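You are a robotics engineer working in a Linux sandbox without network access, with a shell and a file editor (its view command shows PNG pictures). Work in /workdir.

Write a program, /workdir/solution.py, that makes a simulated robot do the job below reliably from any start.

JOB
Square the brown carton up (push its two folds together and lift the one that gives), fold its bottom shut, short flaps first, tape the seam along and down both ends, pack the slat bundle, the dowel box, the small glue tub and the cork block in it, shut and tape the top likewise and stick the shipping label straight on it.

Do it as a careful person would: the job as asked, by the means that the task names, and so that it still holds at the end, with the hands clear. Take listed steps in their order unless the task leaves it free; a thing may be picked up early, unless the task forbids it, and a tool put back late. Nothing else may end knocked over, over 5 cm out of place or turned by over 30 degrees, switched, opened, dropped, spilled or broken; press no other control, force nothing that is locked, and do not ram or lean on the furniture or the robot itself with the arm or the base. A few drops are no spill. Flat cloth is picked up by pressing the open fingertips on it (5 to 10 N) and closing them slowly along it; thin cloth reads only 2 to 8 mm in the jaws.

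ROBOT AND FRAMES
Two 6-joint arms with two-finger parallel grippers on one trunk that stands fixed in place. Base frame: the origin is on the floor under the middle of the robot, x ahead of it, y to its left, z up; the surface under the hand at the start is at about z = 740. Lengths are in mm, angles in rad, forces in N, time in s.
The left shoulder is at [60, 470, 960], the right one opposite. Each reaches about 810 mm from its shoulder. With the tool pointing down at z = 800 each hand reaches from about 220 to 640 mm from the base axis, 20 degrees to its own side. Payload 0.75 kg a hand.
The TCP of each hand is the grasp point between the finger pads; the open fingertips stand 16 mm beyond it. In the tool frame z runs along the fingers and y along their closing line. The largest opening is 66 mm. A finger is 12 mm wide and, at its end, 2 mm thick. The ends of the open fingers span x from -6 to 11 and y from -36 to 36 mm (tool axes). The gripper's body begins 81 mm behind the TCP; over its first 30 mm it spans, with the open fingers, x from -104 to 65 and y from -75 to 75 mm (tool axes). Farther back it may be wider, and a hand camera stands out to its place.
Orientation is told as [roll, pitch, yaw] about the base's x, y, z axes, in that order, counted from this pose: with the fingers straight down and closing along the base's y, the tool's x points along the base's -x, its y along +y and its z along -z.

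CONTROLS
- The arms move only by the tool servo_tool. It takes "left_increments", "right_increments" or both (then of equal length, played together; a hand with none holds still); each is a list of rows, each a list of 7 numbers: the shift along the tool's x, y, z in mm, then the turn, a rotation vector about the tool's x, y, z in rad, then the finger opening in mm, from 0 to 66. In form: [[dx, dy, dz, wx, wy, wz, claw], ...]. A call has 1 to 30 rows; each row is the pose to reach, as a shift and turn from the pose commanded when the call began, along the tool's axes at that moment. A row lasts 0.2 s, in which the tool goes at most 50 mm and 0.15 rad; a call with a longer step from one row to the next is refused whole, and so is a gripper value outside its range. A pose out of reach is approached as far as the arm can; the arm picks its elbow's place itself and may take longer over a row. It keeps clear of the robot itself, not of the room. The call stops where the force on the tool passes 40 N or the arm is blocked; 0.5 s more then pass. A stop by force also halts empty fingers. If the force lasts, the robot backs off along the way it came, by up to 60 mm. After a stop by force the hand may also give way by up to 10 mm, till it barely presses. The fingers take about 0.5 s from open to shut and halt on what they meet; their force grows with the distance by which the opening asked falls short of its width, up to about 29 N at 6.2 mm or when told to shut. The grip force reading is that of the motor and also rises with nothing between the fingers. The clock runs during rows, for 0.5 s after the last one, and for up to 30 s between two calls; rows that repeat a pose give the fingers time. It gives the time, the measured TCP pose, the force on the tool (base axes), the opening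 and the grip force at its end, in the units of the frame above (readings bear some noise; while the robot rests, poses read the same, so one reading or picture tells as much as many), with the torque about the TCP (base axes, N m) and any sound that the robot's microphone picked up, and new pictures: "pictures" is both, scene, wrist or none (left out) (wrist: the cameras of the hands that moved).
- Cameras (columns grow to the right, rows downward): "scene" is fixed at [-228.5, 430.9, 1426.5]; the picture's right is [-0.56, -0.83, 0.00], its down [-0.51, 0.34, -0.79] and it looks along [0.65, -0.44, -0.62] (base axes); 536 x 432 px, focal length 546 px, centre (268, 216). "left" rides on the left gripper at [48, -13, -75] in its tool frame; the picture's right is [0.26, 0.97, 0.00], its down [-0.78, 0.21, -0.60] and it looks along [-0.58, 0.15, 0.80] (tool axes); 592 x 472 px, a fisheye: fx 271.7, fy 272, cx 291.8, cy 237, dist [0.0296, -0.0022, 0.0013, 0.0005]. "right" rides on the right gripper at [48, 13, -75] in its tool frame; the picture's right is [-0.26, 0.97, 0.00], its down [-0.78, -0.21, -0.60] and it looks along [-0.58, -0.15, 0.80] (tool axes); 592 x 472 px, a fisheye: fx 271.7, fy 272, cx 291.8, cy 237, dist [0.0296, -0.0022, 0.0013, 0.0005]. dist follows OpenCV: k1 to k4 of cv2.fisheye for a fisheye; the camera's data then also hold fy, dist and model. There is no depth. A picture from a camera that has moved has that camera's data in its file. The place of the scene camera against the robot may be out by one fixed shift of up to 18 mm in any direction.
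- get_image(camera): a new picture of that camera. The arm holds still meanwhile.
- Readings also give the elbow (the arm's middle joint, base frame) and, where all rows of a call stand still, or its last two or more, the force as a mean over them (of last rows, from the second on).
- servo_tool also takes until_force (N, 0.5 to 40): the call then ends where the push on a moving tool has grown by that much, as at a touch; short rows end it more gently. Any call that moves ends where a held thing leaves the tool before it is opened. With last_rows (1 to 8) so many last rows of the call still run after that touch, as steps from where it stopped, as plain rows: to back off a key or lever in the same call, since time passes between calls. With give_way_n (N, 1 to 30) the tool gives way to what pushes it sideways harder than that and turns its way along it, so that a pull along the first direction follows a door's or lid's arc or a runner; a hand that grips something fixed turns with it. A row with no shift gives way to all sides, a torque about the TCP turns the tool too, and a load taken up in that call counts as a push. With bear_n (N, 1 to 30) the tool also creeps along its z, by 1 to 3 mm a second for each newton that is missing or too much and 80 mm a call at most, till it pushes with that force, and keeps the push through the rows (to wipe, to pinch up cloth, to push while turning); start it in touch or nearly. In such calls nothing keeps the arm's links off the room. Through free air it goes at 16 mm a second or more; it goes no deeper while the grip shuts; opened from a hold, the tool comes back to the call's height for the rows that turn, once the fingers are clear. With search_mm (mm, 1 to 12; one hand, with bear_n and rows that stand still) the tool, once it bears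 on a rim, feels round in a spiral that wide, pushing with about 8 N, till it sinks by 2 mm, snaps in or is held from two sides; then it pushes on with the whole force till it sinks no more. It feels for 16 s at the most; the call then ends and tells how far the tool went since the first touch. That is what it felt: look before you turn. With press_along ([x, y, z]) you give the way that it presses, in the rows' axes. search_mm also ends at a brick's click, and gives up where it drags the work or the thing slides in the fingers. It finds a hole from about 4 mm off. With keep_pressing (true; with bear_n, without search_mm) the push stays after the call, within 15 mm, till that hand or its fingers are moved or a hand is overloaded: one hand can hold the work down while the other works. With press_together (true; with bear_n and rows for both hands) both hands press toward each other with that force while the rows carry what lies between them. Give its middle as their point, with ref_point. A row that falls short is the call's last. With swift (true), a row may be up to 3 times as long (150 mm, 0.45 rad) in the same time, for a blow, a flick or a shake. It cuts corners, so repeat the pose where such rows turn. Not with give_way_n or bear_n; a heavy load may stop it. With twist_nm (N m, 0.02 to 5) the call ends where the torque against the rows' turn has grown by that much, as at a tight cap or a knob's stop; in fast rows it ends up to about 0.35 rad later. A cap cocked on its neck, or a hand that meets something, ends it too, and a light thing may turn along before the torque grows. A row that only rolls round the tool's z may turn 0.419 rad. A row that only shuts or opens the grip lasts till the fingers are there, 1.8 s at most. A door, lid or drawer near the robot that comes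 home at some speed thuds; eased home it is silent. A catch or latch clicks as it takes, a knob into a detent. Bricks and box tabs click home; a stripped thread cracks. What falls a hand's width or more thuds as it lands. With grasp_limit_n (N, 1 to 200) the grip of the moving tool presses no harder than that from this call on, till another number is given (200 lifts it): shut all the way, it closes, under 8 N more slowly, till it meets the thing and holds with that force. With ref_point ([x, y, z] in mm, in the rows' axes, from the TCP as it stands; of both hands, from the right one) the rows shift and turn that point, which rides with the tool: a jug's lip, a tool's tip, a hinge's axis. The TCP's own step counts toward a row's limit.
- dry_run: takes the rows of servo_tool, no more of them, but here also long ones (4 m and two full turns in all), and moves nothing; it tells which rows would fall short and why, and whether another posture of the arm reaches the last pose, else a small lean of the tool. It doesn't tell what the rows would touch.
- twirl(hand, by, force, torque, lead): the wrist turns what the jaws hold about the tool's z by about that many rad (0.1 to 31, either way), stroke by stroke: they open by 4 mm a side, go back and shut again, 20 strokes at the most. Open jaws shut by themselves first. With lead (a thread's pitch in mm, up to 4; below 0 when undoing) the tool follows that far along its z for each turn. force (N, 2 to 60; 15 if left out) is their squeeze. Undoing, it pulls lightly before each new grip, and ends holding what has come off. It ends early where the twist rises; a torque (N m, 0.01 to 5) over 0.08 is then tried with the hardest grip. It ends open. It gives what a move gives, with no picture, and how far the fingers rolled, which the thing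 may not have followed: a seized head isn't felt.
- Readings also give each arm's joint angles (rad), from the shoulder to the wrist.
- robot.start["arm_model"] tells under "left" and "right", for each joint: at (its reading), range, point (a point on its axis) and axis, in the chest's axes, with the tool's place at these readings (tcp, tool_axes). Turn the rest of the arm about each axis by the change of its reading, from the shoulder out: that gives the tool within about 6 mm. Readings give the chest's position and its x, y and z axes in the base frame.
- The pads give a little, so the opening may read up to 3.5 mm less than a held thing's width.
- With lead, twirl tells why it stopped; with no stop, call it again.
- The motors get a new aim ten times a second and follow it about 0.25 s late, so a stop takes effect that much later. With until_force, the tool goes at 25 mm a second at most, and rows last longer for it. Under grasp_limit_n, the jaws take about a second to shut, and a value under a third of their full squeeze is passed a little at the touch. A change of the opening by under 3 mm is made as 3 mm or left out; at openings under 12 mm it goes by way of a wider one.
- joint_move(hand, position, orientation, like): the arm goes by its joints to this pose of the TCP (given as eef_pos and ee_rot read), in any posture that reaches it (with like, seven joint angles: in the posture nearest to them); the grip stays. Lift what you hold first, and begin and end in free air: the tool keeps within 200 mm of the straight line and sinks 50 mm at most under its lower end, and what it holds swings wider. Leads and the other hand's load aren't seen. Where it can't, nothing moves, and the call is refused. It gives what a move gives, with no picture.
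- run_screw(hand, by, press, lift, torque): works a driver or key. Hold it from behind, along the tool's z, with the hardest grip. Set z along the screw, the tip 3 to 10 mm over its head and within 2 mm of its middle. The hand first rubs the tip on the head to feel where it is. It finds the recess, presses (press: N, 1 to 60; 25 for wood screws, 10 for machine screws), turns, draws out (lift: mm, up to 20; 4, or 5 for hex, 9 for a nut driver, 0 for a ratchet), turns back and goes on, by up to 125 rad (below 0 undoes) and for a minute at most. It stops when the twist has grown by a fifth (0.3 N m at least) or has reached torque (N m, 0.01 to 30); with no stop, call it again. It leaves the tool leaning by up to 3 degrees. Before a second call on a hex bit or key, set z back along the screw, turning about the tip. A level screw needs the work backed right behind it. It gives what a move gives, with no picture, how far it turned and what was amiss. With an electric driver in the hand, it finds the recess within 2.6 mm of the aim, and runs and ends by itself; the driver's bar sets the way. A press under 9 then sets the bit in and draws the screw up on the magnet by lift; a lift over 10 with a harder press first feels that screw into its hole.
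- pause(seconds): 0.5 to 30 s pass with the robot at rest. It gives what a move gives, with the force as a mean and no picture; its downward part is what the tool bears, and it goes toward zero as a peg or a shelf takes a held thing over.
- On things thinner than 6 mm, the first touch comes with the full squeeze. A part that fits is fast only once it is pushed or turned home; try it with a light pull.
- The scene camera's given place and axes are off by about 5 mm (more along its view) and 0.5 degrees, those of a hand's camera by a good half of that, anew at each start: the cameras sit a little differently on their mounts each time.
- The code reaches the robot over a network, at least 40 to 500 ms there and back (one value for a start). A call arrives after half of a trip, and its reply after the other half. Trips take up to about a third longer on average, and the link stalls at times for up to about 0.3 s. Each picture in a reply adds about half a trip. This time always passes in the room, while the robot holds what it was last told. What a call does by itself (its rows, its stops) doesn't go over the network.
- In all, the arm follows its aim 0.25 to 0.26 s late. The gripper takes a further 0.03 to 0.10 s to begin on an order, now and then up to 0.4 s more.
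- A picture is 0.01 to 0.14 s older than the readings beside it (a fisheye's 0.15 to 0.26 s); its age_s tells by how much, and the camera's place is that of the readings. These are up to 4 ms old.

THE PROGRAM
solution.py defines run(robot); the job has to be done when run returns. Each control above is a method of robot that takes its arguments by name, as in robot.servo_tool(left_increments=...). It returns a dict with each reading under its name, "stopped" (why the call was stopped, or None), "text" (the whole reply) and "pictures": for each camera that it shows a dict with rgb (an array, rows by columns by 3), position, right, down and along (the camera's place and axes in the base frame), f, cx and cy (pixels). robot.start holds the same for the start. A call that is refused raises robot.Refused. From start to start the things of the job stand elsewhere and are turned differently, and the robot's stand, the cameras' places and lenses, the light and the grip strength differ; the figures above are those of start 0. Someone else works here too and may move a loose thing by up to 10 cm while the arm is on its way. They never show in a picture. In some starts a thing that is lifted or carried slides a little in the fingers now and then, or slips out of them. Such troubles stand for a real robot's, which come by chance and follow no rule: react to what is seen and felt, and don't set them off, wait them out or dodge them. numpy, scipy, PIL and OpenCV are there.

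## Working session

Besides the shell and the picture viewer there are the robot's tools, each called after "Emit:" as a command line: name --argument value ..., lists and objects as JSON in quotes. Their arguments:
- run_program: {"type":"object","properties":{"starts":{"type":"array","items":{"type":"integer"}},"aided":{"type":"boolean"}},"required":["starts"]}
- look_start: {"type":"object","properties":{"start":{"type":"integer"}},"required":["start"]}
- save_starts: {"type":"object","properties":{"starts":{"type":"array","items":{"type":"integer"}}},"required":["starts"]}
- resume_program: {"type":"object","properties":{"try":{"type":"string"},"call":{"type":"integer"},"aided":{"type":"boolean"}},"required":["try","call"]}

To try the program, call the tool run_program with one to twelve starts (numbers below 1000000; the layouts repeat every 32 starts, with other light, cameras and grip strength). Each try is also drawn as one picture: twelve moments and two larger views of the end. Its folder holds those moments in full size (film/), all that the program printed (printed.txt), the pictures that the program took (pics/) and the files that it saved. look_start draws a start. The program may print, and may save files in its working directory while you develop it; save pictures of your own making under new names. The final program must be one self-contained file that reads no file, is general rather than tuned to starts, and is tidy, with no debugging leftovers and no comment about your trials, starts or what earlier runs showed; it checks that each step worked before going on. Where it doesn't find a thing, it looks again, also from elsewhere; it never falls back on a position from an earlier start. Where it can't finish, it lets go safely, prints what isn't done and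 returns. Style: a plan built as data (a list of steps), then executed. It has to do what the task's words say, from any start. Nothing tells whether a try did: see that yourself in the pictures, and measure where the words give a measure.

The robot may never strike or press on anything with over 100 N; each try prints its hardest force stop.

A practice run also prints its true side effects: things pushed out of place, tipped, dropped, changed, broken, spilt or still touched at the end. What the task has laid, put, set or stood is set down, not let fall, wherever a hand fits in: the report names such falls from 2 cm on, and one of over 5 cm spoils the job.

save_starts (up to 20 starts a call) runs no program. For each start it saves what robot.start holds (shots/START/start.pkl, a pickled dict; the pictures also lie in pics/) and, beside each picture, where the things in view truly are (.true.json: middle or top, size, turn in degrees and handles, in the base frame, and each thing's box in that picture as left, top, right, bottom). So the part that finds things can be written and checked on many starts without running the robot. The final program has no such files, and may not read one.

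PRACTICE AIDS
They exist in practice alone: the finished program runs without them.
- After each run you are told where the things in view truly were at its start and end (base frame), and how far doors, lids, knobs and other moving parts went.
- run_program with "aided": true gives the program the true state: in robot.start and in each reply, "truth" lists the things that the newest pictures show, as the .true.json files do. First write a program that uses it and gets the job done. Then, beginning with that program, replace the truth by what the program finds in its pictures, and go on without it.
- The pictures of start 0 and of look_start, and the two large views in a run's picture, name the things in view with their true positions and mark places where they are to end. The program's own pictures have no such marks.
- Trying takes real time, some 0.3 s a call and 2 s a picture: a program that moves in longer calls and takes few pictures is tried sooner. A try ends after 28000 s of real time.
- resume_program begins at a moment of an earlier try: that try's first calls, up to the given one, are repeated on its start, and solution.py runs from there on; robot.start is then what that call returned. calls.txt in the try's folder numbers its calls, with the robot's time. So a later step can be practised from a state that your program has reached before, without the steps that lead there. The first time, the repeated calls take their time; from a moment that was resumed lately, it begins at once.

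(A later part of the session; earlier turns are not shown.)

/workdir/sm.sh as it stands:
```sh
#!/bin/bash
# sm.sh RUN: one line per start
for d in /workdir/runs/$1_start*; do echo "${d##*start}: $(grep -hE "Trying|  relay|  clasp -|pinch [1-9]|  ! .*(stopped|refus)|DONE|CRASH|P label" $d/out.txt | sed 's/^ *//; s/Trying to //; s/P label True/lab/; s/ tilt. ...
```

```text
truly, at the start (base frame, mm): brown carton middle [320.0, -34.0, 742.0], turned -97.0 degrees; slat bundle middle [457.0, 171.0, 755.0], turned -9.0 degrees; brown carton inside top [281.0, -29.0, 818.0], turned -97.0 degrees; dowel box middle [517.0, 351.0, 757.0], turned -57.0 degrees; small glue tub middle [559.0, 32.0, 757.0], turned -53.0 degrees; cork block middle [354.0, 304.0, 754.0], turned -83.0 degrees; shipping label middle [508.0, -571.0, 815.0], turned -83.0 degrees; brown carton back wall middle [301.0, -182.0, 751.0], turned to 178.0 degrees (shut 90.0, open 0.0); brown carton back top flap middle [384.0, -193.0, 751.0], turned to 0.0 degrees (shut 90.0, open 0.0); brown carton front top flap middle [403.0, -44.0, 742.0], turned to 0.0 degrees (shut 90.0, open 0.0); brown carton left wall middle [325.0, 1.0, 748.0], turned to 2.0 degrees (shut 90.0, open 0.0); brown carton left top flap middle [404.0, -9.0, 748.0], turned to 0.0 degrees (shut 90.0, open 0.0); brown carton back bottom flap middle [218.0, -172.0, 751.0], turned to 0.0 degrees (shut 90.0, open 0.0); brown carton front bottom flap middle [237.0, -23.0, 742.0], turned to 0.0 degrees (shut 90.0, open 0.0); brown carton left bottom flap middle [245.0, 11.0, 748.0], turned to 0.0 degrees (shut 90.0, open 0.0); red tape gun middle [496.0, -402.0, 769.0], turned -1.0 degrees
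truly, at the end (base frame, mm): brown carton middle [356.0, -126.0, 787.0], turned 147.0 degrees; shipping label middle [380.0, -86.0, 835.0], turned 56.0 degrees; red tape gun middle [503.0, -411.0, 769.0], turned -11.0 degrees; label feeder middle [534.0, -568.0, 777.0], turned -83.0 degrees; brown carton front top flap middle [377.0, -94.0, 833.0], turned to 90.1 degrees (shut 90.0, open 0.0); brown carton left top flap middle [457.0, -101.0, 829.0], turned to 89.8 degrees (shut 90.0, open 0.0); brown carton left wall middle [489.0, -121.0, 787.0], turned to 87.7 degrees (shut 90.0, open 0.0); brown carton back top flap middle [414.0, -26.0, 833.0], turned to 90.1 degrees (shut 90.0, open 0.0); brown carton right top flap middle [335.0, -18.0, 829.0], turned to 89.8 degrees (shut 90.0, open 0.0)
truly, parts that move: brown carton back wall turns from 90 (shut) to 0 (open) degrees: 178 at the start, 45 to 178 on the way, 92.3 at the end; brown carton back top flap turns from 90 (shut) to 0 (open) degrees: 0 at the start, -3.8 to 90.3 on the way, 90.1 at the end; brown carton front top flap turns from 90 (shut) to 0 (open) degrees: 0 at the start, -0.3 to 90.3 on the way, 90.1 at the end; brown carton left wall turns from 90 (shut) to 0 (open) degrees: 2 at the start, 2 to 135 on the way, 87.7 at the end; brown carton left top flap turns from 90 (shut) to 0 (open) degrees: 0 at the start, 0 to 98.5 on the way, 89.8 at the end; brown carton back bottom flap turns from 90 (shut) to 0 (open) degrees: 0 at the start, -8.5 to 90.3 on the way, 90 at the end; brown carton front bottom flap turns from 90 (shut) to 0 (open) degrees: 0 at the start, -1.2 to 90.3 on the way, 90 at the end; brown carton left bottom flap turns from 90 (shut) to 0 (open) degrees: 0 at the start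, 0 to 97.1 on the way, 89.7 at the end

start 244: the program ran to its end; ended at 1657 s after 791 calls; force stops 0; side effects: none; picture: runs/109_start244/film.png
truly, at the start (base frame, mm): brown carton middle [359.0, 31.0, 742.0], turned -105.0 degrees; slat bundle middle [279.0, 285.0, 755.0], turned -89.0 degrees; brown carton inside top [320.0, 41.0, 818.0], turned -105.0 degrees; dowel box middle [607.0, 399.0, 757.0], turned 48.0 degrees; small glue tub middle [503.0, 197.0, 757.0], turned 47.0 degrees; cork block middle [593.0, 205.0, 754.0], turned -82.0 degrees; shipping label middle [329.0, -475.0, 815.0], turned -97.0 degrees; brown carton back bottom flap middle [239.0, -92.0, 751.0], turned to 0.0 degrees (shut 90.0, open 0.0); brown carton back wall middle [320.0, -114.0, 751.0], turned to 178.0 degrees (shut 90.0, open 0.0); brown carton back top flap middle [401.0, -135.0, 751.0], turned to 0.0 degrees (shut 90.0, open 0.0); brown carton front bottom flap middle [278.0, 53.0, 742.0], turned to 0.0 degrees (shut 90.0, open 0.0); brown carton left bottom flap middle [291.0, 86.0, 748.0], turned to 0.0 degrees (shut 90.0, open 0.0); brown carton left wall middle [368.0, 65.0, 748.0], turned to 2.0 degrees (shut 90.0, open 0.0); brown carton front top flap middle [440.0, 9.0, 742.0], turned to 0.0 degrees (shut 90.0, open 0.0); brown carton left top flap middle [445.0, 44.0, 748.0], turned to 0.0 degrees (shut 90.0, open 0.0); red tape gun middle [440.0, -283.0, 769.0], turned -3.0 degrees
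truly, at the end (base frame, mm): brown carton middle [355.0, -122.0, 787.0], turned 142.0 degrees; shipping label middle [381.0, -89.0, 835.0], turned 52.0 degrees; label feeder middle [355.0, -478.0, 777.0], turned -97.0 degrees; red tape gun middle [442.0, -277.0, 769.0], turned -3.0 degrees; brown carton left top flap middle [457.0, -106.0, 829.0], turned to 89.8 degrees (shut 90.0, open 0.0); brown carton front top flap middle [378.0, -92.0, 833.0], turned to 90.1 degrees (shut 90.0, open 0.0); brown carton left wall middle [488.0, -129.0, 787.0], turned to 87.8 degrees (shut 90.0, open 0.0); brown carton back top flap middle [422.0, -28.0, 833.0], turned to 90.1 degrees (shut 90.0, open 0.0)
truly, parts that move: brown carton back bottom flap turns from 90 (shut) to 0 (open) degrees: 0 at the start, -7.1 to 90.3 on the way, 90 at the end; brown carton back wall turns from 90 (shut) to 0 (open) degrees: 178 at the start, 45 to 178 on the way, 92.2 at the end; brown carton back top flap turns from 90 (shut) to 0 (open) degrees: 0 at the start, -3.9 to 90.3 on the way, 90.1 at the end; brown carton front bottom flap turns from 90 (shut) to 0 (open) degrees: 0 at the start, -1.5 to 90.3 on the way, 90 at the end; brown carton left bottom flap turns from 90 (shut) to 0 (open) degrees: 0 at the start, 0 to 94.9 on the way, 89.7 at the end; brown carton left wall turns from 90 (shut) to 0 (open) degrees: 2 at the start, 2 to 135 on the way, 87.8 at the end; brown carton front top flap turns from 90 (shut) to 0 (open) degrees: 0 at the start, -0.7 to 90.3 on the way, 90.1 at the end; brown carton left top flap turns from 90 (shut) to 0 (open) degrees: 0 at the start, 0 to 98.6 on the way, 89.8 at the end

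start 245: the program ran to its end; ended at 1446 s after 761 calls; force stops 0; side effects: none; picture: runs/109_start245/film.png
truly, at the start (base frame, mm): brown carton middle [463.0, 4.0, 742.0], turned -82.0 degrees; slat bundle middle [421.0, 221.0, 755.0], turned 102.0 degrees; brown carton inside top [424.0, -1.0, 818.0], turned -82.0 degrees; dowel box middle [624.0, 302.0, 757.0], turned 89.0 degrees; small glue tub middle [493.0, 389.0, 757.0], turned 67.0 degrees; cork block middle [533.0, 256.0, 754.0], turned -87.0 degrees; shipping label middle [631.0, -584.0, 815.0], turned -91.0 degrees; brown carton back bottom flap middle [401.0, -156.0, 751.0], turned to 0.0 degrees (shut 90.0, open 0.0); brown carton front bottom flap middle [380.0, -7.0, 742.0], turned to 0.0 degrees (shut 90.0, open 0.0); brown carton left bottom flap middle [379.0, 28.0, 748.0], turned to 0.0 degrees (shut 90.0, open 0.0); brown carton right bottom flap middle [410.0, -190.0, 744.0], turned to -0.0 degrees (shut 90.0, open 0.0); brown carton back wall middle [484.0, -144.0, 751.0], turned to 178.0 degrees (shut 90.0, open 0.0); brown carton left wall middle [459.0, 39.0, 748.0], turned to 2.0 degrees (shut 90.0, open 0.0); brown carton right wall middle [489.0, -179.0, 744.0], turned to 2.0 degrees (shut 90.0, open 0.0); brown carton back top flap middle [567.0, -132.0, 751.0], turned to 0.0 degrees (shut 90.0, open 0.0); brown carton front top flap middle [546.0, 16.0, 742.0], turned to 0.0 degrees (shut 90.0, open 0.0)
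truly, at the end (base frame, mm): brown carton middle [387.0, -150.0, 787.0], turned 146.0 degrees; shipping label middle [407.0, -113.0, 835.0], turned -123.0 degrees; red tape gun middle [564.0, -363.0, 769.0], turned 25.0 degrees; brown carton front top flap middle [408.0, -118.0, 833.0], turned to 90.1 degrees (shut 90.0, open 0.0); brown carton left top flap middle [487.0, -127.0, 829.0], turned to 89.8 degrees (shut 90.0, open 0.0); brown carton left wall middle [520.0, -147.0, 787.0], turned to 87.4 degrees (shut 90.0, open 0.0); label feeder middle [657.0, -584.0, 777.0], turned -91.0 degrees; brown carton back top flap middle [446.0, -51.0, 833.0], turned to 90.1 degrees (shut 90.0, open 0.0)
truly, parts that move: brown carton back bottom flap turns from 90 (shut) to 0 (open) degrees: 0 at the start, -6.1 to 90.3 on the way, 90 at the end; brown carton front bottom flap turns from 90 (shut) to 0 (open) degrees: 0 at the start, -1.5 to 90.3 on the way, 90 at the end; brown carton left bottom flap turns from 90 (shut) to 0 (open) degrees: 0 at the start, 0 to 95.3 on the way, 89.7 at the end; brown carton right bottom flap turns from 90 (shut) to 0 (open) degrees: -0 at the start, -0 to 97.4 on the way, 89.7 at the end; brown carton back wall turns from 90 (shut) to 0 (open) degrees: 178 at the start, 45 to 178 on the way, 92.6 at the end; brown carton left wall turns from 90 (shut) to 0 (open) degrees: 2 at the start, 2 to 135 on the way, 87.4 at the end; brown carton right wall turns from 90 (shut) to 0 (open) degrees: 2 at the start, 2 to 88.5 on the way, 87.4 at the end; brown carton back top flap turns from 90 (shut) to 0 (open) degrees: 0 at the start, -4.1 to 90.3 on the way, 90.1 at the end

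start 246: the program ran to its end; ended at 1794 s after 805 calls; force stops 0; side effects: none; picture: runs/109_start246/film.png
truly, at the start (base frame, mm): brown carton middle [442.0, 113.0, 742.0], turned -95.0 degrees; slat bundle middle [359.0, 326.0, 755.0], turned -105.0 degrees; brown carton inside top [403.0, 116.0, 818.0], turned -95.0 degrees; dowel box middle [352.0, 495.0, 757.0], turned 85.0 degrees; small glue tub middle [461.0, 299.0, 757.0], turned -2.0 degrees; cork block middle [541.0, 463.0, 754.0], turned -160.0 degrees; shipping label middle [493.0, -395.0, 815.0], turned -90.0 degrees; brown carton back bottom flap middle [346.0, -29.0, 751.0], turned to 0.0 degrees (shut 90.0, open 0.0); brown carton front bottom flap middle [359.0, 120.0, 742.0], turned to 0.0 degrees (shut 90.0, open 0.0); brown carton back wall middle [430.0, -36.0, 751.0], turned to 178.0 degrees (shut 90.0, open 0.0); brown carton left bottom flap middle [366.0, 155.0, 748.0], turned to 0.0 degrees (shut 90.0, open 0.0); brown carton left wall middle [445.0, 148.0, 748.0], turned to 2.0 degrees (shut 90.0, open 0.0); brown carton back top flap middle [513.0, -44.0, 751.0], turned to 0.0 degrees (shut 90.0, open 0.0); brown carton front top flap middle [526.0, 106.0, 742.0], turned to 0.0 degrees (shut 90.0, open 0.0); brown carton left top flap middle [525.0, 141.0, 748.0], turned to 0.0 degrees (shut 90.0, open 0.0); red tape gun middle [462.0, -241.0, 769.0], turned 10.0 degrees
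truly, at the end (base frame, mm): brown carton middle [424.0, -22.0, 787.0], turned 146.0 degrees; brown carton inside top [467.0, 42.0, 748.0], turned 146.0 degrees; shipping label middle [448.0, 15.0, 835.0], turned -125.0 degrees; label feeder middle [519.0, -395.0, 777.0], turned -90.0 degrees; red tape gun middle [461.0, -239.0, 769.0], turned 11.0 degrees; brown carton right top flap middle [404.0, 86.0, 829.0], turned to 89.7 degrees (shut 90.0, open 0.0); brown carton right wall middle [371.0, 106.0, 787.0], turned to 87.4 degrees (shut 90.0, open 0.0); brown carton back top flap middle [483.0, 77.0, 833.0], turned to 89.9 degrees (shut 90.0, open 0.0); brown carton back wall middle [504.0, 109.0, 787.0], turned to 92.6 degrees (shut 90.0, open 0.0)
truly, parts that move: brown carton back bottom flap turns from 90 (shut) to 0 (open) degrees: 0 at the start, -6.9 to 90.3 on the way, 90 at the end; brown carton front bottom flap turns from 90 (shut) to 0 (open) degrees: 0 at the start, -1.5 to 90.3 on the way, 90 at the end; brown carton back wall turns from 90 (shut) to 0 (open) degrees: 178 at the start, 45 to 178 on the way, 92.6 at the end; brown carton left bottom flap turns from 90 (shut) to 0 (open) degrees: 0 at the start, 0 to 95.6 on the way, 89.7 at the end; brown carton left wall turns from 90 (shut) to 0 (open) degrees: 2 at the start, 2 to 135 on the way, 87.4 at the end; brown carton back top flap turns from 90 (shut) to 0 (open) degrees: 0 at the start, -3.2 to 90.3 on the way, 89.9 at the end; brown carton front top flap turns from 90 (shut) to 0 (open) degrees: 0 at the start, -0.2 to 90.3 on the way, 90 at the end; brown carton left top flap turns from 90 (shut) to 0 (open) degrees: 0 at the start, 0 to 98.7 on the way, 89.7 at the end

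start 247: the program ran to its end; ended at 1716 s after 822 calls; force stops 0; side effects: none; picture: runs/109_start247/film.png
truly, at the start (base frame, mm): brown carton middle [344.0, 122.0, 742.0], turned -83.0 degrees; slat bundle middle [433.0, 440.0, 755.0], turned 45.0 degrees; brown carton inside top [305.0, 117.0, 818.0], turned -83.0 degrees; dowel box middle [551.0, 217.0, 757.0], turned -49.0 degrees; small glue tub middle [361.0, 293.0, 757.0], turned -106.0 degrees; cork block middle [596.0, 404.0, 754.0], turned 139.0 degrees; shipping label middle [477.0, -427.0, 815.0], turned -95.0 degrees; brown carton back bottom flap middle [280.0, -37.0, 751.0], turned to 0.0 degrees (shut 90.0, open 0.0); brown carton back wall middle [363.0, -27.0, 751.0], turned to 178.0 degrees (shut 90.0, open 0.0); brown carton right bottom flap middle [288.0, -72.0, 744.0], turned to -0.0 degrees (shut 90.0, open 0.0); brown carton front bottom flap middle [261.0, 112.0, 742.0], turned to 0.0 degrees (shut 90.0, open 0.0); brown carton right wall middle [368.0, -62.0, 744.0], turned to 2.0 degrees (shut 90.0, open 0.0); brown carton left bottom flap middle [261.0, 147.0, 748.0], turned to 0.0 degrees (shut 90.0, open 0.0); brown carton left wall middle [340.0, 157.0, 748.0], turned to 2.0 degrees (shut 90.0, open 0.0); brown carton back top flap middle [446.0, -16.0, 751.0], turned to 0.0 degrees (shut 90.0, open 0.0); brown carton right top flap middle [447.0, -51.0, 744.0], turned to -0.0 degrees (shut 90.0, open 0.0)
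truly, at the end (base frame, mm): brown carton middle [436.0, -22.0, 787.0], turned 147.0 degrees; brown carton inside top [477.0, 43.0, 748.0], turned 147.0 degrees; shipping label middle [455.0, 19.0, 835.0], turned -123.0 degrees; label feeder middle [503.0, -429.0, 777.0], turned -95.0 degrees; red tape gun middle [492.0, -231.0, 769.0], turned 11.0 degrees; brown carton right top flap middle [413.0, 86.0, 829.0], turned to 89.8 degrees (shut 90.0, open 0.0); brown carton right wall middle [380.0, 105.0, 787.0], turned to 87.5 degrees (shut 90.0, open 0.0); brown carton back top flap middle [492.0, 79.0, 833.0], turned to 90.1 degrees (shut 90.0, open 0.0); brown carton back wall middle [513.0, 111.0, 787.0], turned to 92.5 degrees (shut 90.0, open 0.0)
truly, parts that move: brown carton back bottom flap turns from 90 (shut) to 0 (open) degrees: 0 at the start, -6.2 to 90.3 on the way, 90 at the end; brown carton back wall turns from 90 (shut) to 0 (open) degrees: 178 at the start, 45 to 178 on the way, 92.5 at the end; brown carton right bottom flap turns from 90 (shut) to 0 (open) degrees: -0 at the start, -0 to 94.9 on the way, 89.7 at the end; brown carton front bottom flap turns from 90 (shut) to 0 (open) degrees: 0 at the start, -1.5 to 90.3 on the way, 90 at the end; brown carton right wall turns from 90 (shut) to 0 (open) degrees: 2 at the start, 2 to 89.2 on the way, 87.5 at the end; brown carton left bottom flap turns from 90 (shut) to 0 (open) degrees: 0 at the start, 0 to 94.6 on the way, 89.7 at the end; brown carton left wall turns from 90 (shut) to 0 (open) degrees: 2 at the start, 2 to 135 on the way, 87.5 at the end; brown carton back top flap turns from 90 (shut) to 0 (open) degrees: 0 at the start, -2.1 to 90.3 on the way, 90.1 at the end
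```

```bash
cd /workdir; ./sm.sh 109; grep -h "  P \(slat\|dowel\|tub\|cork\)" runs/109_start*/out.txt | awk '{k=$2; n[k]++; print}' | sort -k2,2 | awk '{printf "%s %s,%s,%s y%s t%s; ", $2,$4,$5,$6,$8,$10} END {print ""}'
```

```text
236: ! 512 (left hand): the held thing left the tool;pinch 7 1.2;lab -3 -30 46 yaw 87;ALL DONE 195;
237: ! 203 (left hand): the held thing left the tool;lab 2 -31 47 yaw 88;ALL DONE 174;
238: ! 213 (right hand): the held thing left the tool;relay 527 -287 6 527 -252 0 5;lab -1 -36 45 yaw -89;! 842 (right hand): the held thing left the tool;tidy up: (right hand): the held thing left the tool; the commanded pose is now the measure;ALL DONE 233;
239: ! 559 (left hand): the held thing left the tool;! 568 (left hand): the held thing left the tool;lab 1 -30 47 yaw -90;ALL DONE 216;
240: ! 572 (left hand): the held thing left the tool;lab 4 -36 46 yaw -90;ALL DONE 202;
241: ! 190 (left hand): the held thing left the tool;! 233 (right hand): the held thing left the tool;! 640 (left hand): the held thing left the tool;lab 0 -35 47 yaw 88;ALL DONE 241;
242: ! 190 (left hand): the held thing left the tool;! 454 (left hand): the held thing left the tool;lab 0 -32 47 yaw -90;ALL DONE 209;
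243: ! 204 (left hand): the held thing left the tool;lab 3 -32 47 yaw 89;ALL DONE 214;
244: ! 563 (left hand): the held thing left the tool;lab 4 -35 46 yaw 90;ALL DONE 269;
245: press the label on: out of reach.;lab 3 -37 48 yaw -89;ALL DONE 219;
246: ! 359 (left hand): the held thing left the tool;lab 4 -32 46 yaw -91;ALL DONE 216;
247: ! 575 (left hand): the held thing left the tool;lab 1 -34 47 yaw -91;ALL DONE 213;
cork 39,-25,6 y90 t0; cork 42,-24,5 y-90 t0; cork 42,-25,6 y-90 t0; cork 42,-26,5 y90 t0; cork 42,-28,4 y-90 t0; cork 43,-23,6 y89 t0; cork 44,-25,4 y-91 t0; cork 44,-25,5 y-89 t0; cork 44,-25,5 y91 t0; cork 45,-24,6 y91 t0; cork 45,-25,4 y89 t0; cork 47,-25,5 y-93 t0; dowel 39,-25,-26 y-91 t8; dowel 41,-24,-27 y-91 t0; dowel 41,-26,-27 y-89 t0; dowel 42,-18,-25 y89 t0; dowel 42,-24,-25 y-90 t0; dowel 42,-25,-25 y-90 t0; dowel 42,-25,-26 y91 t0; dowel 43,-26,-25 y-90 t0; dowel 44,-25,-26 y-90 t0; dowel 44,-27,-25 y-90 t0; dowel 45,-25,-27 y90 t0; dowel 45,-29,-25 y90 t0; slat -41,1,-28 y-90 t0; slat -42,-1,-28 y-90 t0; slat -42,0,-30 y89 t0; slat -43,-1,-29 y-90 t0; slat -43,0,-28 y-92 t0; slat -44,-1,-29 y-92 t0; slat -44,-2,-27 y-90 t0; slat -44,0,-27 y90 t0; slat -45,1,-29 y91 t0; slat -45,3,-26 y90 t0; slat -45,3,-28 y90 t0; slat -48,3,-27 y90 t0; tub -41,-34,5 y120 t0; tub -42,-35,4 y-23 t0; tub -43,-34,6 y168 t0; tub -43,-35,5 y36 t0; tub -43,-35,6 y-122 t0; tub -43,-36,5 y-24 t0; tub -43,-37,3 y-78 t0; tub -43,-37,3 y85 t0; tub -44,-36,5 y145 t0; tub -45,-36,4 y-19 t0; tub -45,-36,5 y-24 t0; tub -47,-32,4 y-128 t0; 
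```

```bash
cd /workdir && grep -n "Trying" -B14 -A14 runs/109_start245/out.txt | cut -c1-170; echo ======; grep -n "! 842" -B12 -A30 runs/109_start238/out.txt | cut -c1-170
```

```text
252-  L#666 feeder 30 0.43 628 -585 817 y-91 e -1 0 2 y-0
253-  pick 10.0 r0
254-  L#673 feeder 39 0.47 628 -586 817 y-91 e -1 -1 2 y0
255-  pinch 0 0.0
256-  feeder [10.] [10.]
257-CK 9.1 take_label call 684 t=1280
258-  pick 20.0 l0
259-  pick 12.8 r1
260-  C#691 174 0.55 426 -83 789 y-34 c93 [88 90 89 90] e1.7
261-  label 0.61 1 -2 -13 -17 0 0
262-  pick 18.1 l46
263-CK 9.2 tack_label call 703 t=1317
264-  pick 20.0 r0
265-  ! 705 right hand out of reach, approached as far as the arm can: row 6 (row 6: the arm would meet the other arm; short by 4.0 mm and 0.035 rad)
266:Trying to press the label on: out of reach.
267-  REFUSED 705 joint_move it found no way there; nothing moved [ 0.94  1.01  0.    0.75  0.49  0.69 -0.7 ]
268-  pick 20.0 l0
269-  pick 20.0 r0
270-  C#727 936 0.58 426 -82 789 y-34 c93 [87 90 89 90] e2.1
271-  L#730 feeder -8 0.00 653 -612 816 y-1 e 247 -501 -19 y-58
272-  L#730 gun 187 0.80 564 -363 769 y25 e 0 1 0 y1
273-CK 10.-1 start_afresh call 730 t=1361
274-  pick 20.0 r0
275-  pick 13.3 l22
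276-  C#739 214 0.60 427 -81 787 y-34 c92 [88 90 89 90] e0.9
277-  P label True 3 -37 48 yaw -89 tilt 0
278-  C#751 175 0.60 428 -85 789 y-34 c93 [87 90 89 90] e1.6
279-  label 0.72 2 -1 1 0 1 1
280-CK 10.0 press_label call 754 t=1433
======
286-CK 10.0 press_label call 810 t=1593
287-CK 11.0 park call 812 t=1604
288-  L#814 gun 114 0.75 532 -254 770 y6 e 1 1 1 y1
289-  pick 19.3 r4
290-  C#818 186 0.66 404 -68 790 y-34 c92 [89 90 90 90] e2.4
291-  C#823 214 0.62 476 40 789 y-33 c92 [91 90 89 90] e1.8
292-  L#825 gun 39 0.71 532 -255 770 y6 e 1 -1 1 y1
293-  pick 7.1 r0
294-  L#830 gun 145 0.81 532 -254 770 y6 e 1 1 1 y1
295-  L#836 gun 129 0.78 532 -254 770 y5 e 1 1 1 y1
296-  grip gun 21.8 32.7 [ 2.  -1.1 -0.3]
297-  pick 9.4 r2
298:  ! 842 stopped in row 4 (right hand): the held thing left the tool
299-Trying to tidy up: stopped in row 4 (right hand): the held thing left the tool; the commanded pose is now the measured one.
300-  pick 20.0 l0
301-  pick 20.0 r0
302-  C#863 661 0.59 475 40 790 y-33 c93 [88 90 89 90] e2.7
303-  L#866 feeder 5 0.36 544 -391 816 y-89 e 91 -403 -19 y35
304-  L#866 gun 95 0.80 488 -298 771 y23 e -1 2 2 y1
305-CK 11.-1 start_afresh call 866 t=1684
306-CK 11.0 park call 868 t=1708
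307-  L#870 gun 136 0.81 489 -299 770 y23 e 1 0 1 y1
308-  L#872 gun 136 0.82 489 -299 770 y23 e 1 1 1 y1
309-  pick 2.8 r3
310-  L#877 gun 136 0.81 489 -299 770 y23 e 0 1 1 y1
311-  L#880 gun 130 0.82 489 -299 770 y23 e 1 0 1 y0
312-  grip gun 21.8 32.0 [-0.3 -1.9  0.4]
313-  pick 9.4 r2
314-  G#891 gun 60 1.00 d 2 1 -5 r [-0.2  4.8  1.1] w21.8 true 0 0 -5
315-  down -2 0 1 | 4 4 4
316-  L#901 gun 146 0.82 518 -236 770 y9 e 0 1 1 y0
317-CK 11.1 return_gun call 901 t=1754
318-CK 11.2 park call 904 t=1766
319-ALL DONE 233
```

```bash
cd /workdir && cat src/b_robot.py
```

```text
# ---------------------------------------------------------------- robot

TIP = 16.0
LONGEST_ROW = vec(47, 8.2)


def tip_at(p, R):
    """The tool pose that puts the fingertips' midpoint at p."""
    return pose(p, R) @ shift(0, 0, -TIP)


class Arm:
    """Kinematics, calibration and the commanded and measured state of one arm."""

    JOINTS = [0, 1, 3, 4, 5, 6]
    SAG = vec(0.7, 0.15, 0.165, 0.7, 0.45, 3.0)  # degrees per N m
    FRICTION = vec(0.29, 0.15, 0.34, 0.11, 0.03, 0.22)  # degrees
    LOAD_FRICTION = vec(0, 0.075, 0.035, 0, 0.15, 0)  # degrees per N m

    def __init__(self, name, start):
        self.name, self.side = name, 1 if name == "left" else -1
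        model = start["arm_model"][name]
        at, points, dirs, self.limits = (np.array(model[k], float)[self.JOINTS]
                                         for k in ("at", "point", "axis", "range"))
        self.shoulder = points[1] + np.round(start["chest position"])
        upper = points[2] - points[1]
        self.upper, self.fore = norm(upper), norm(points[4] - points[2])
        self.hand = norm(model["tcp"] - points[4])
        self.crank = np.arctan2(upper @ np.cross(dirs[1], Z), upper[2]) - at[1]
        s = np.sign(dirs[0, 2])
        self.signs = vec(s, 1, 1, s, 1, s)
        self.offset, self.rise = np.zeros(6), 0 * Z
        self.read(start)
        self.mount = inv(self.reading) @ camera_pose(start["pictures"][name])
        self.mount_error = np.eye(4)
        self.load, self.cargo = (0.0, vec(0, 0, 0)), np.zeros((0, 4))
        self.opening = float(np.clip(self.width, 0, 66))
        self.resync()

    def read(self, reply):
        get = lambda key: np.array(reply[f"{self.name}_{key}"], float)
        roll, pitch, yaw = np.degrees(get("ee_rot"))
        self.reading = pose(get("eef_pos") + self.rise, rot(Z, yaw) @ rot(Y, pitch) @ rot(X, roll) @ DOWN)
        self.joints = get("joint angles")[self.JOINTS]
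        self.force, self.torque = get("contact_force"), get("ft_torque")
        self.width, self.squeeze = float(get("width")), float(get("gripper_force"))

    def resync(self):
        """Takes the place where the arm is as the place where it is meant to be."""
        self.q, self.aim = self.limited(self.joints, 0.02) + self.offset, self.now
        self.trim, self.drag, self.sent = np.zeros(6), np.zeros(6), self.q
        self.command, self.synced = self.reading, False
        self.push = np.zeros(3)

    def motor_pose(self, q):
        """The pose to ask for so that, sagging and dragging, the joints come to q."""
        T, points, dirs = self.chain(q)
        masses = ((1, 0.8, 0.3 * points[1] + 0.7 * points[2]), (2, 0.73, 0.37 * points[2] + 0.63 * points[4]),
                  (5, 0.7, apply(T, (-10, 0, -110))), (5, self.load[0], apply(T, self.load[1])))
        weight = np.zeros(6)
        for last, kg, centre in masses:
            lever = (centre - points)[:last + 1]
            weight[:last + 1] += 0.00981 * kg * (lever[:, 0] * dirs[:last + 1, 1] - lever[:, 1] * dirs[:last + 1, 0])
        weight -= 0.001 * (np.cross(apply(T, Z * TIP) - points, self.push) * dirs).sum(1)
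        q = q + self.trim
        self.drag, self.sent = np.clip(self.drag + (q - self.sent) / 0.001, -1, 1), q
        friction = (self.FRICTION + self.LOAD_FRICTION * abs(weight)) * self.drag
        return self.fk(q - self.offset + np.radians(friction - self.SAG * weight))

    def corrected(self, reading, joints, offset):
        return self.fk(joints + offset) @ inv(self.fk(joints)) @ reading

    @property
    def now(self):
        return self.corrected(self.reading, self.joints, self.offset)

    def chain(self, q):
        """The tool pose, a point on each joint's axis and these axes."""
        R, p, points, dirs = np.eye(3), self.shoulder, [], []
        links = (0 * Z, self.upper * vec(np.sin(self.crank), 0, np.cos(self.crank)),
                 0 * Z, self.fore * Z, 0 * Z, self.hand * Z)
        for angle, sign, about_z, link in zip(q * self.signs, self.signs, (1, 0, 0, 1, 0, 1), links):
            c, s = np.cos(angle), np.sin(angle)
            points.append(p)
            dirs.append(R[:, 1 + about_z] * sign)
            R = R @ (((c, -s, 0), (s, c, 0), (0, 0, 1)) if about_z else ((c, 0, s), (0, 1, 0), (-s, 0, c)))
            p = p + R @ link
        return pose(p, R), np.array(points), np.array(dirs)

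    def fk(self, q):
        return self.chain(q)[0]

    def jacobian(self, q):
        T, points, dirs = self.chain(q)
        return T, np.r_[np.cross(dirs, T[:3, 3] - points).T, dirs.T]

    def slack(self, q):
        """How far (rad) the nearest joint is from its limit."""
        return min((q - self.offset - self.limits[:, 0]).min(), (self.limits[:, 1] - q + self.offset).min())

    def limited(self, q, slack):
        return np.clip(q, self.limits[:, 0] + slack, self.limits[:, 1] - slack)

    def postures(self, T):
        """All joint angles within the limits that reach this pose."""
        w = T[:3, 3] - T[:3, 2] * self.hand - self.shoulder
        c = (w @ w - self.upper ** 2 - self.fore ** 2) / (2 * self.upper * self.fore)
        if abs(c) > 1:
            return []
        bend, waist = np.arccos(c), np.arctan2(w[1], w[0])
        lean = np.arctan2(np.hypot(w[0], w[1]), w[2]) - np.arctan2(self.fore * np.sin(bend), self.upper + self.fore * c)
        M = (from_rotvec(Z * waist) @ from_rotvec(Y * (lean + bend))).T @ T[:3, :3]
        a, b, d = np.arctan2(M[1, 2], M[0, 2]), np.arccos(np.clip(M[2, 2], -1, 1)), np.arctan2(M[2, 1], -M[2, 0])
        found = [vec(waist, lean - self.crank, bend + self.crank, *wrist) * self.signs
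                 for wrist in ((a, b, d), (wrap(a + np.pi), -b, wrap(d + np.pi)))]
        return [q for q in found if self.slack(q) > 0]

    def follow(self, T, q):
        """The joint angles for a pose close to that of q."""
        weights = vec(1, 1, 1, 200, 200, 200)
        for _ in range(30):
            at, J = self.jacobian(q)
            miss = np.r_[T[:3, 3] - at[:3, 3], rotvec(T[:3, :3] @ at[:3, :3].T)] * weights
            if norm(miss) < 0.2:
                break
            J = J * weights[:, None]
            q = q + np.linalg.solve(J.T @ J + 30 * np.eye(6), J.T @ miss)
        if norm(miss) > 3 or self.slack(q) < 0:
            raise Failure(f"the {self.name} hand cannot reach {T[:3, 3].round()}")
        return q

    def line(self, q, T, steps):
        qs, start = [q], self.fk(q)
        for t in steps:
            qs.append(self.follow(blend(start, T, t), qs[-1]))
        return qs


class Robot:
    """Moves both arms to true poses and takes pictures whose cameras are placed truly."""

    def __init__(self, link):
        self.link, self.heard = link, ""
        self.left, self.right = Arm("left", link.start), Arm("right", link.start)
        self.arms = (self.left, self.right)
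        self.scene_pose = camera_pose(link.start["pictures"]["scene"])

    def other(self, arm):
        return self.right if arm is self.left else self.left

    def call(self, control, **arguments):
        try:
            reply = getattr(self.link, control)(**arguments)
        except self.link.Refused as refusal:
            raise Refusal(str(refusal)) from refusal
        self.heard += "".join(line for line in reply["text"].splitlines() if line.startswith("heard"))
        if "left_eef_pos" in reply:
            for arm in self.arms:
                arm.read(reply)
        return reply

    def look(self, arm=None):
        name = arm.name if arm else "scene"
        picture = self.call("get_image", camera=name)["pictures"][name]
        if arm is None:
            return View(picture, self.scene_pose)
        reading = shift(arm.rise) @ camera_pose(picture)
        return View(picture, arm.corrected(reading, arm.joints, arm.offset) @ arm.mount_error, arm, reading)

    def level(self, rise):
        """From now on adds this shift to all places of the arms and the cameras."""
        self.scene_pose = shift(rise) @ self.scene_pose
        for arm in self.arms:
            arm.rise, arm.shoulder = arm.rise + rise, arm.shoulder + rise
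            arm.reading, arm.command, arm.aim = shift(rise) @ (arm.reading, arm.command, arm.aim)

    def stop_of(self, reply, *moved):
        """Raises if a call was stopped, unless only a flap left the gap between the fingers of an empty hand.

        A hand that stood still goes on pressing.
        """
        stopped = reply["stopped"] or ("out of reach" if "out of reach" in reply["text"] else "")
        if stopped and not any(f"({arm.name} hand): the held thing" in stopped for arm in self.arms if not arm.load[0]):
            for arm in self.arms:
                if arm in moved or not arm.push.any():
                    arm.resync()
            self.sync(*(arm for arm in self.arms if arm.push.any()))
            raise (Slip if "the held thing" in stopped else Failure if reply["stopped"] else Refusal)(stopped)
        return stopped

    def jump(self, arm, q):
        """Moves by an absolute order, after which the commanded pose is known exactly."""
        arm.trim = np.zeros(6)
        T = arm.motor_pose(q)
        R = T[:3, :3] @ DOWN
        angles = vec(np.arctan2(R[2, 1], R[2, 2]), -np.arcsin(R[2, 0]), np.arctan2(R[1, 0], R[0, 0]))
        reply = self.call("joint_move", hand=arm.name, position=(T[:3, 3] - arm.rise).tolist(),
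                          orientation=angles.tolist(), like=np.insert(q, 2, 0).tolist())
        arm.command, arm.q, arm.aim, arm.synced = T, q, arm.fk(q), True
        if self.stop_of(reply, arm):
            self.sync(self.other(arm), arm)

    def sync(self, *arms):
        """Restores the commanded poses, which a stop has changed."""
        for arm in arms:
            try:
                self.jump(arm, arm.q)
            except Refusal:
                arm.command, arm.synced = arm.reading, True

    def play(self, tracks, **options):
        """Runs rows of (joint angles, opening, push) for one or both arms."""
        tracks = dict(zip(tracks, padded(tracks.values())))
        self.sync(*(arm for arm in tracks if not arm.synced))
        while any(tracks.values()):
            arguments, ends, done = dict(options), {}, 30
            for arm, rows in tracks.items():
                increments = arguments[arm.name + "_increments"] = []
                for arm.q, arm.opening, arm.push in rows[:done]:
                    last, wanted = ends.get(arm, arm.command), arm.motor_pose(arm.q)
                    ends[arm] = blend(last, wanted, 1 / max(1, *(gap(last, wanted) / LONGEST_ROW)))
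                    step = inv(arm.command) @ ends[arm]
                    increments.append([*step[:3, 3].tolist(), *rotvec(step).tolist(), float(arm.opening)])
            try:
                reply = self.call("servo_tool", **arguments)
            except Refusal:
                for arm in tracks:
                    arm.resync()
                raise
            for arm in tracks:
                arm.command, arm.aim = ends[arm], arm.fk(arm.q)
            if self.stop_of(reply, *tracks):
                row = re.search(r"row (\d+)", reply["stopped"])
                done = max(min(int(row[1]) if row else done, len(increments)) - 1, 0)
                for arm, rows in tracks.items():
                    arm.q, arm.opening, arm.push = rows[done]
                self.sync(*self.arms)
            tracks = {arm: rows[done:] for arm, rows in tracks.items()}

    def move(self, paths, step=30.0, hold=0, **options):
        """Moves along straight lines through waypoints: a pose, an opening, a push (N) or a tuple of these."""
        tracks = {arm: [(arm.q, arm.opening, arm.push)] for arm in paths}
        for waypoints in zip(*padded(paths.values())):
            legs, n = {}, 1
            for arm, waypoint in zip(paths, waypoints):
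                q, opening, push = tracks[arm][-1]
                goal = [opening, push, arm.fk(q)]
                for part in waypoint if isinstance(waypoint, tuple) else (waypoint,):
                    goal[np.ndim(part)] = part
                lengths = vec(*gap(arm.fk(q), goal[2]), norm(goal[1] - push)) / (step, min(5.0, step / 2), 3)
                legs[arm], n = goal, max(n, int(np.ceil(lengths.max() - 0.05)))
            while True:
                steps = np.arange(1, n + 1) / n
                qs = {arm: arm.line(tracks[arm][-1][0], goal[2], steps) for arm, goal in legs.items()}
                if n > 100 or max(abs(np.diff(q, axis=0)).max() for q in qs.values()) < 0.2:
                    break
                n *= 2
            for arm, (opening, push, _) in legs.items():
                before = tracks[arm][-1][2]
                tracks[arm] += [(q, opening, before + t * (push - before)) for q, t in zip(qs[arm][1:], steps)]
        return self.play({arm: rows[1:] + rows[-1:] * hold for arm, rows in tracks.items()}, **options)

    def go(self, arm, *waypoints, **options):
        return self.move({arm: waypoints}, **options)

    def swing(self, routes, hold=0):
        """Moves by the joints through lists of joint angles."""
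        tracks = {}
        for arm, route in routes.items():
            rows, q = [], arm.q
            for goal in route:
                samples = [arm.fk(q + (goal - q) * t) for t in np.linspace(0, 1, 11)]
                worst = np.max([gap(a, b) for a, b in zip(samples, samples[1:])], axis=0) * 10
                n = int(max(worst[0] / 30, worst[1] / 5, abs(goal - q).max() / 0.14)) + 1
                rows += [(q + (goal - q) * i / n, arm.opening, arm.push) for i in range(1, n + 1)]
                q = goal
            tracks[arm] = rows + rows[-1:] * hold
        return self.play(tracks)

    def flip(self, arm, q):
        """Bends the wrist through its straight posture to the other side."""
        try:
            self.jump(arm, q)
        except Refusal:
            self.swing({arm: [q]}, hold=2)
        if arm.joints[4] * q[4] < 0:
            arm.resync()
            raise Failure(f"the {arm.name} wrist has not flipped")

    def settle(self, *arms, within=1.5):
        """Trims the commands until the soft joints hold the tools where they are meant to be, or these are blocked."""
        for _ in range(4):
            off = {arm: arm.now for arm in arms if max(gap(arm.now, arm.aim) / vec(1, 0.7)) > within}
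            if not off:
                break
            for arm in off:
                miss = arm.q - arm.follow(arm.now, arm.q)
                arm.trim = np.clip(arm.trim + np.clip(miss, -0.025, 0.025), -0.06, 0.06)
            self.play({arm: [(arm.q, arm.opening, arm.push)] * 2 for arm in off})
            arms = [arm for arm in off if gap(arm.now, off[arm])[0] > 1.2 or gap(arm.now, arm.aim)[0] < 5]
```

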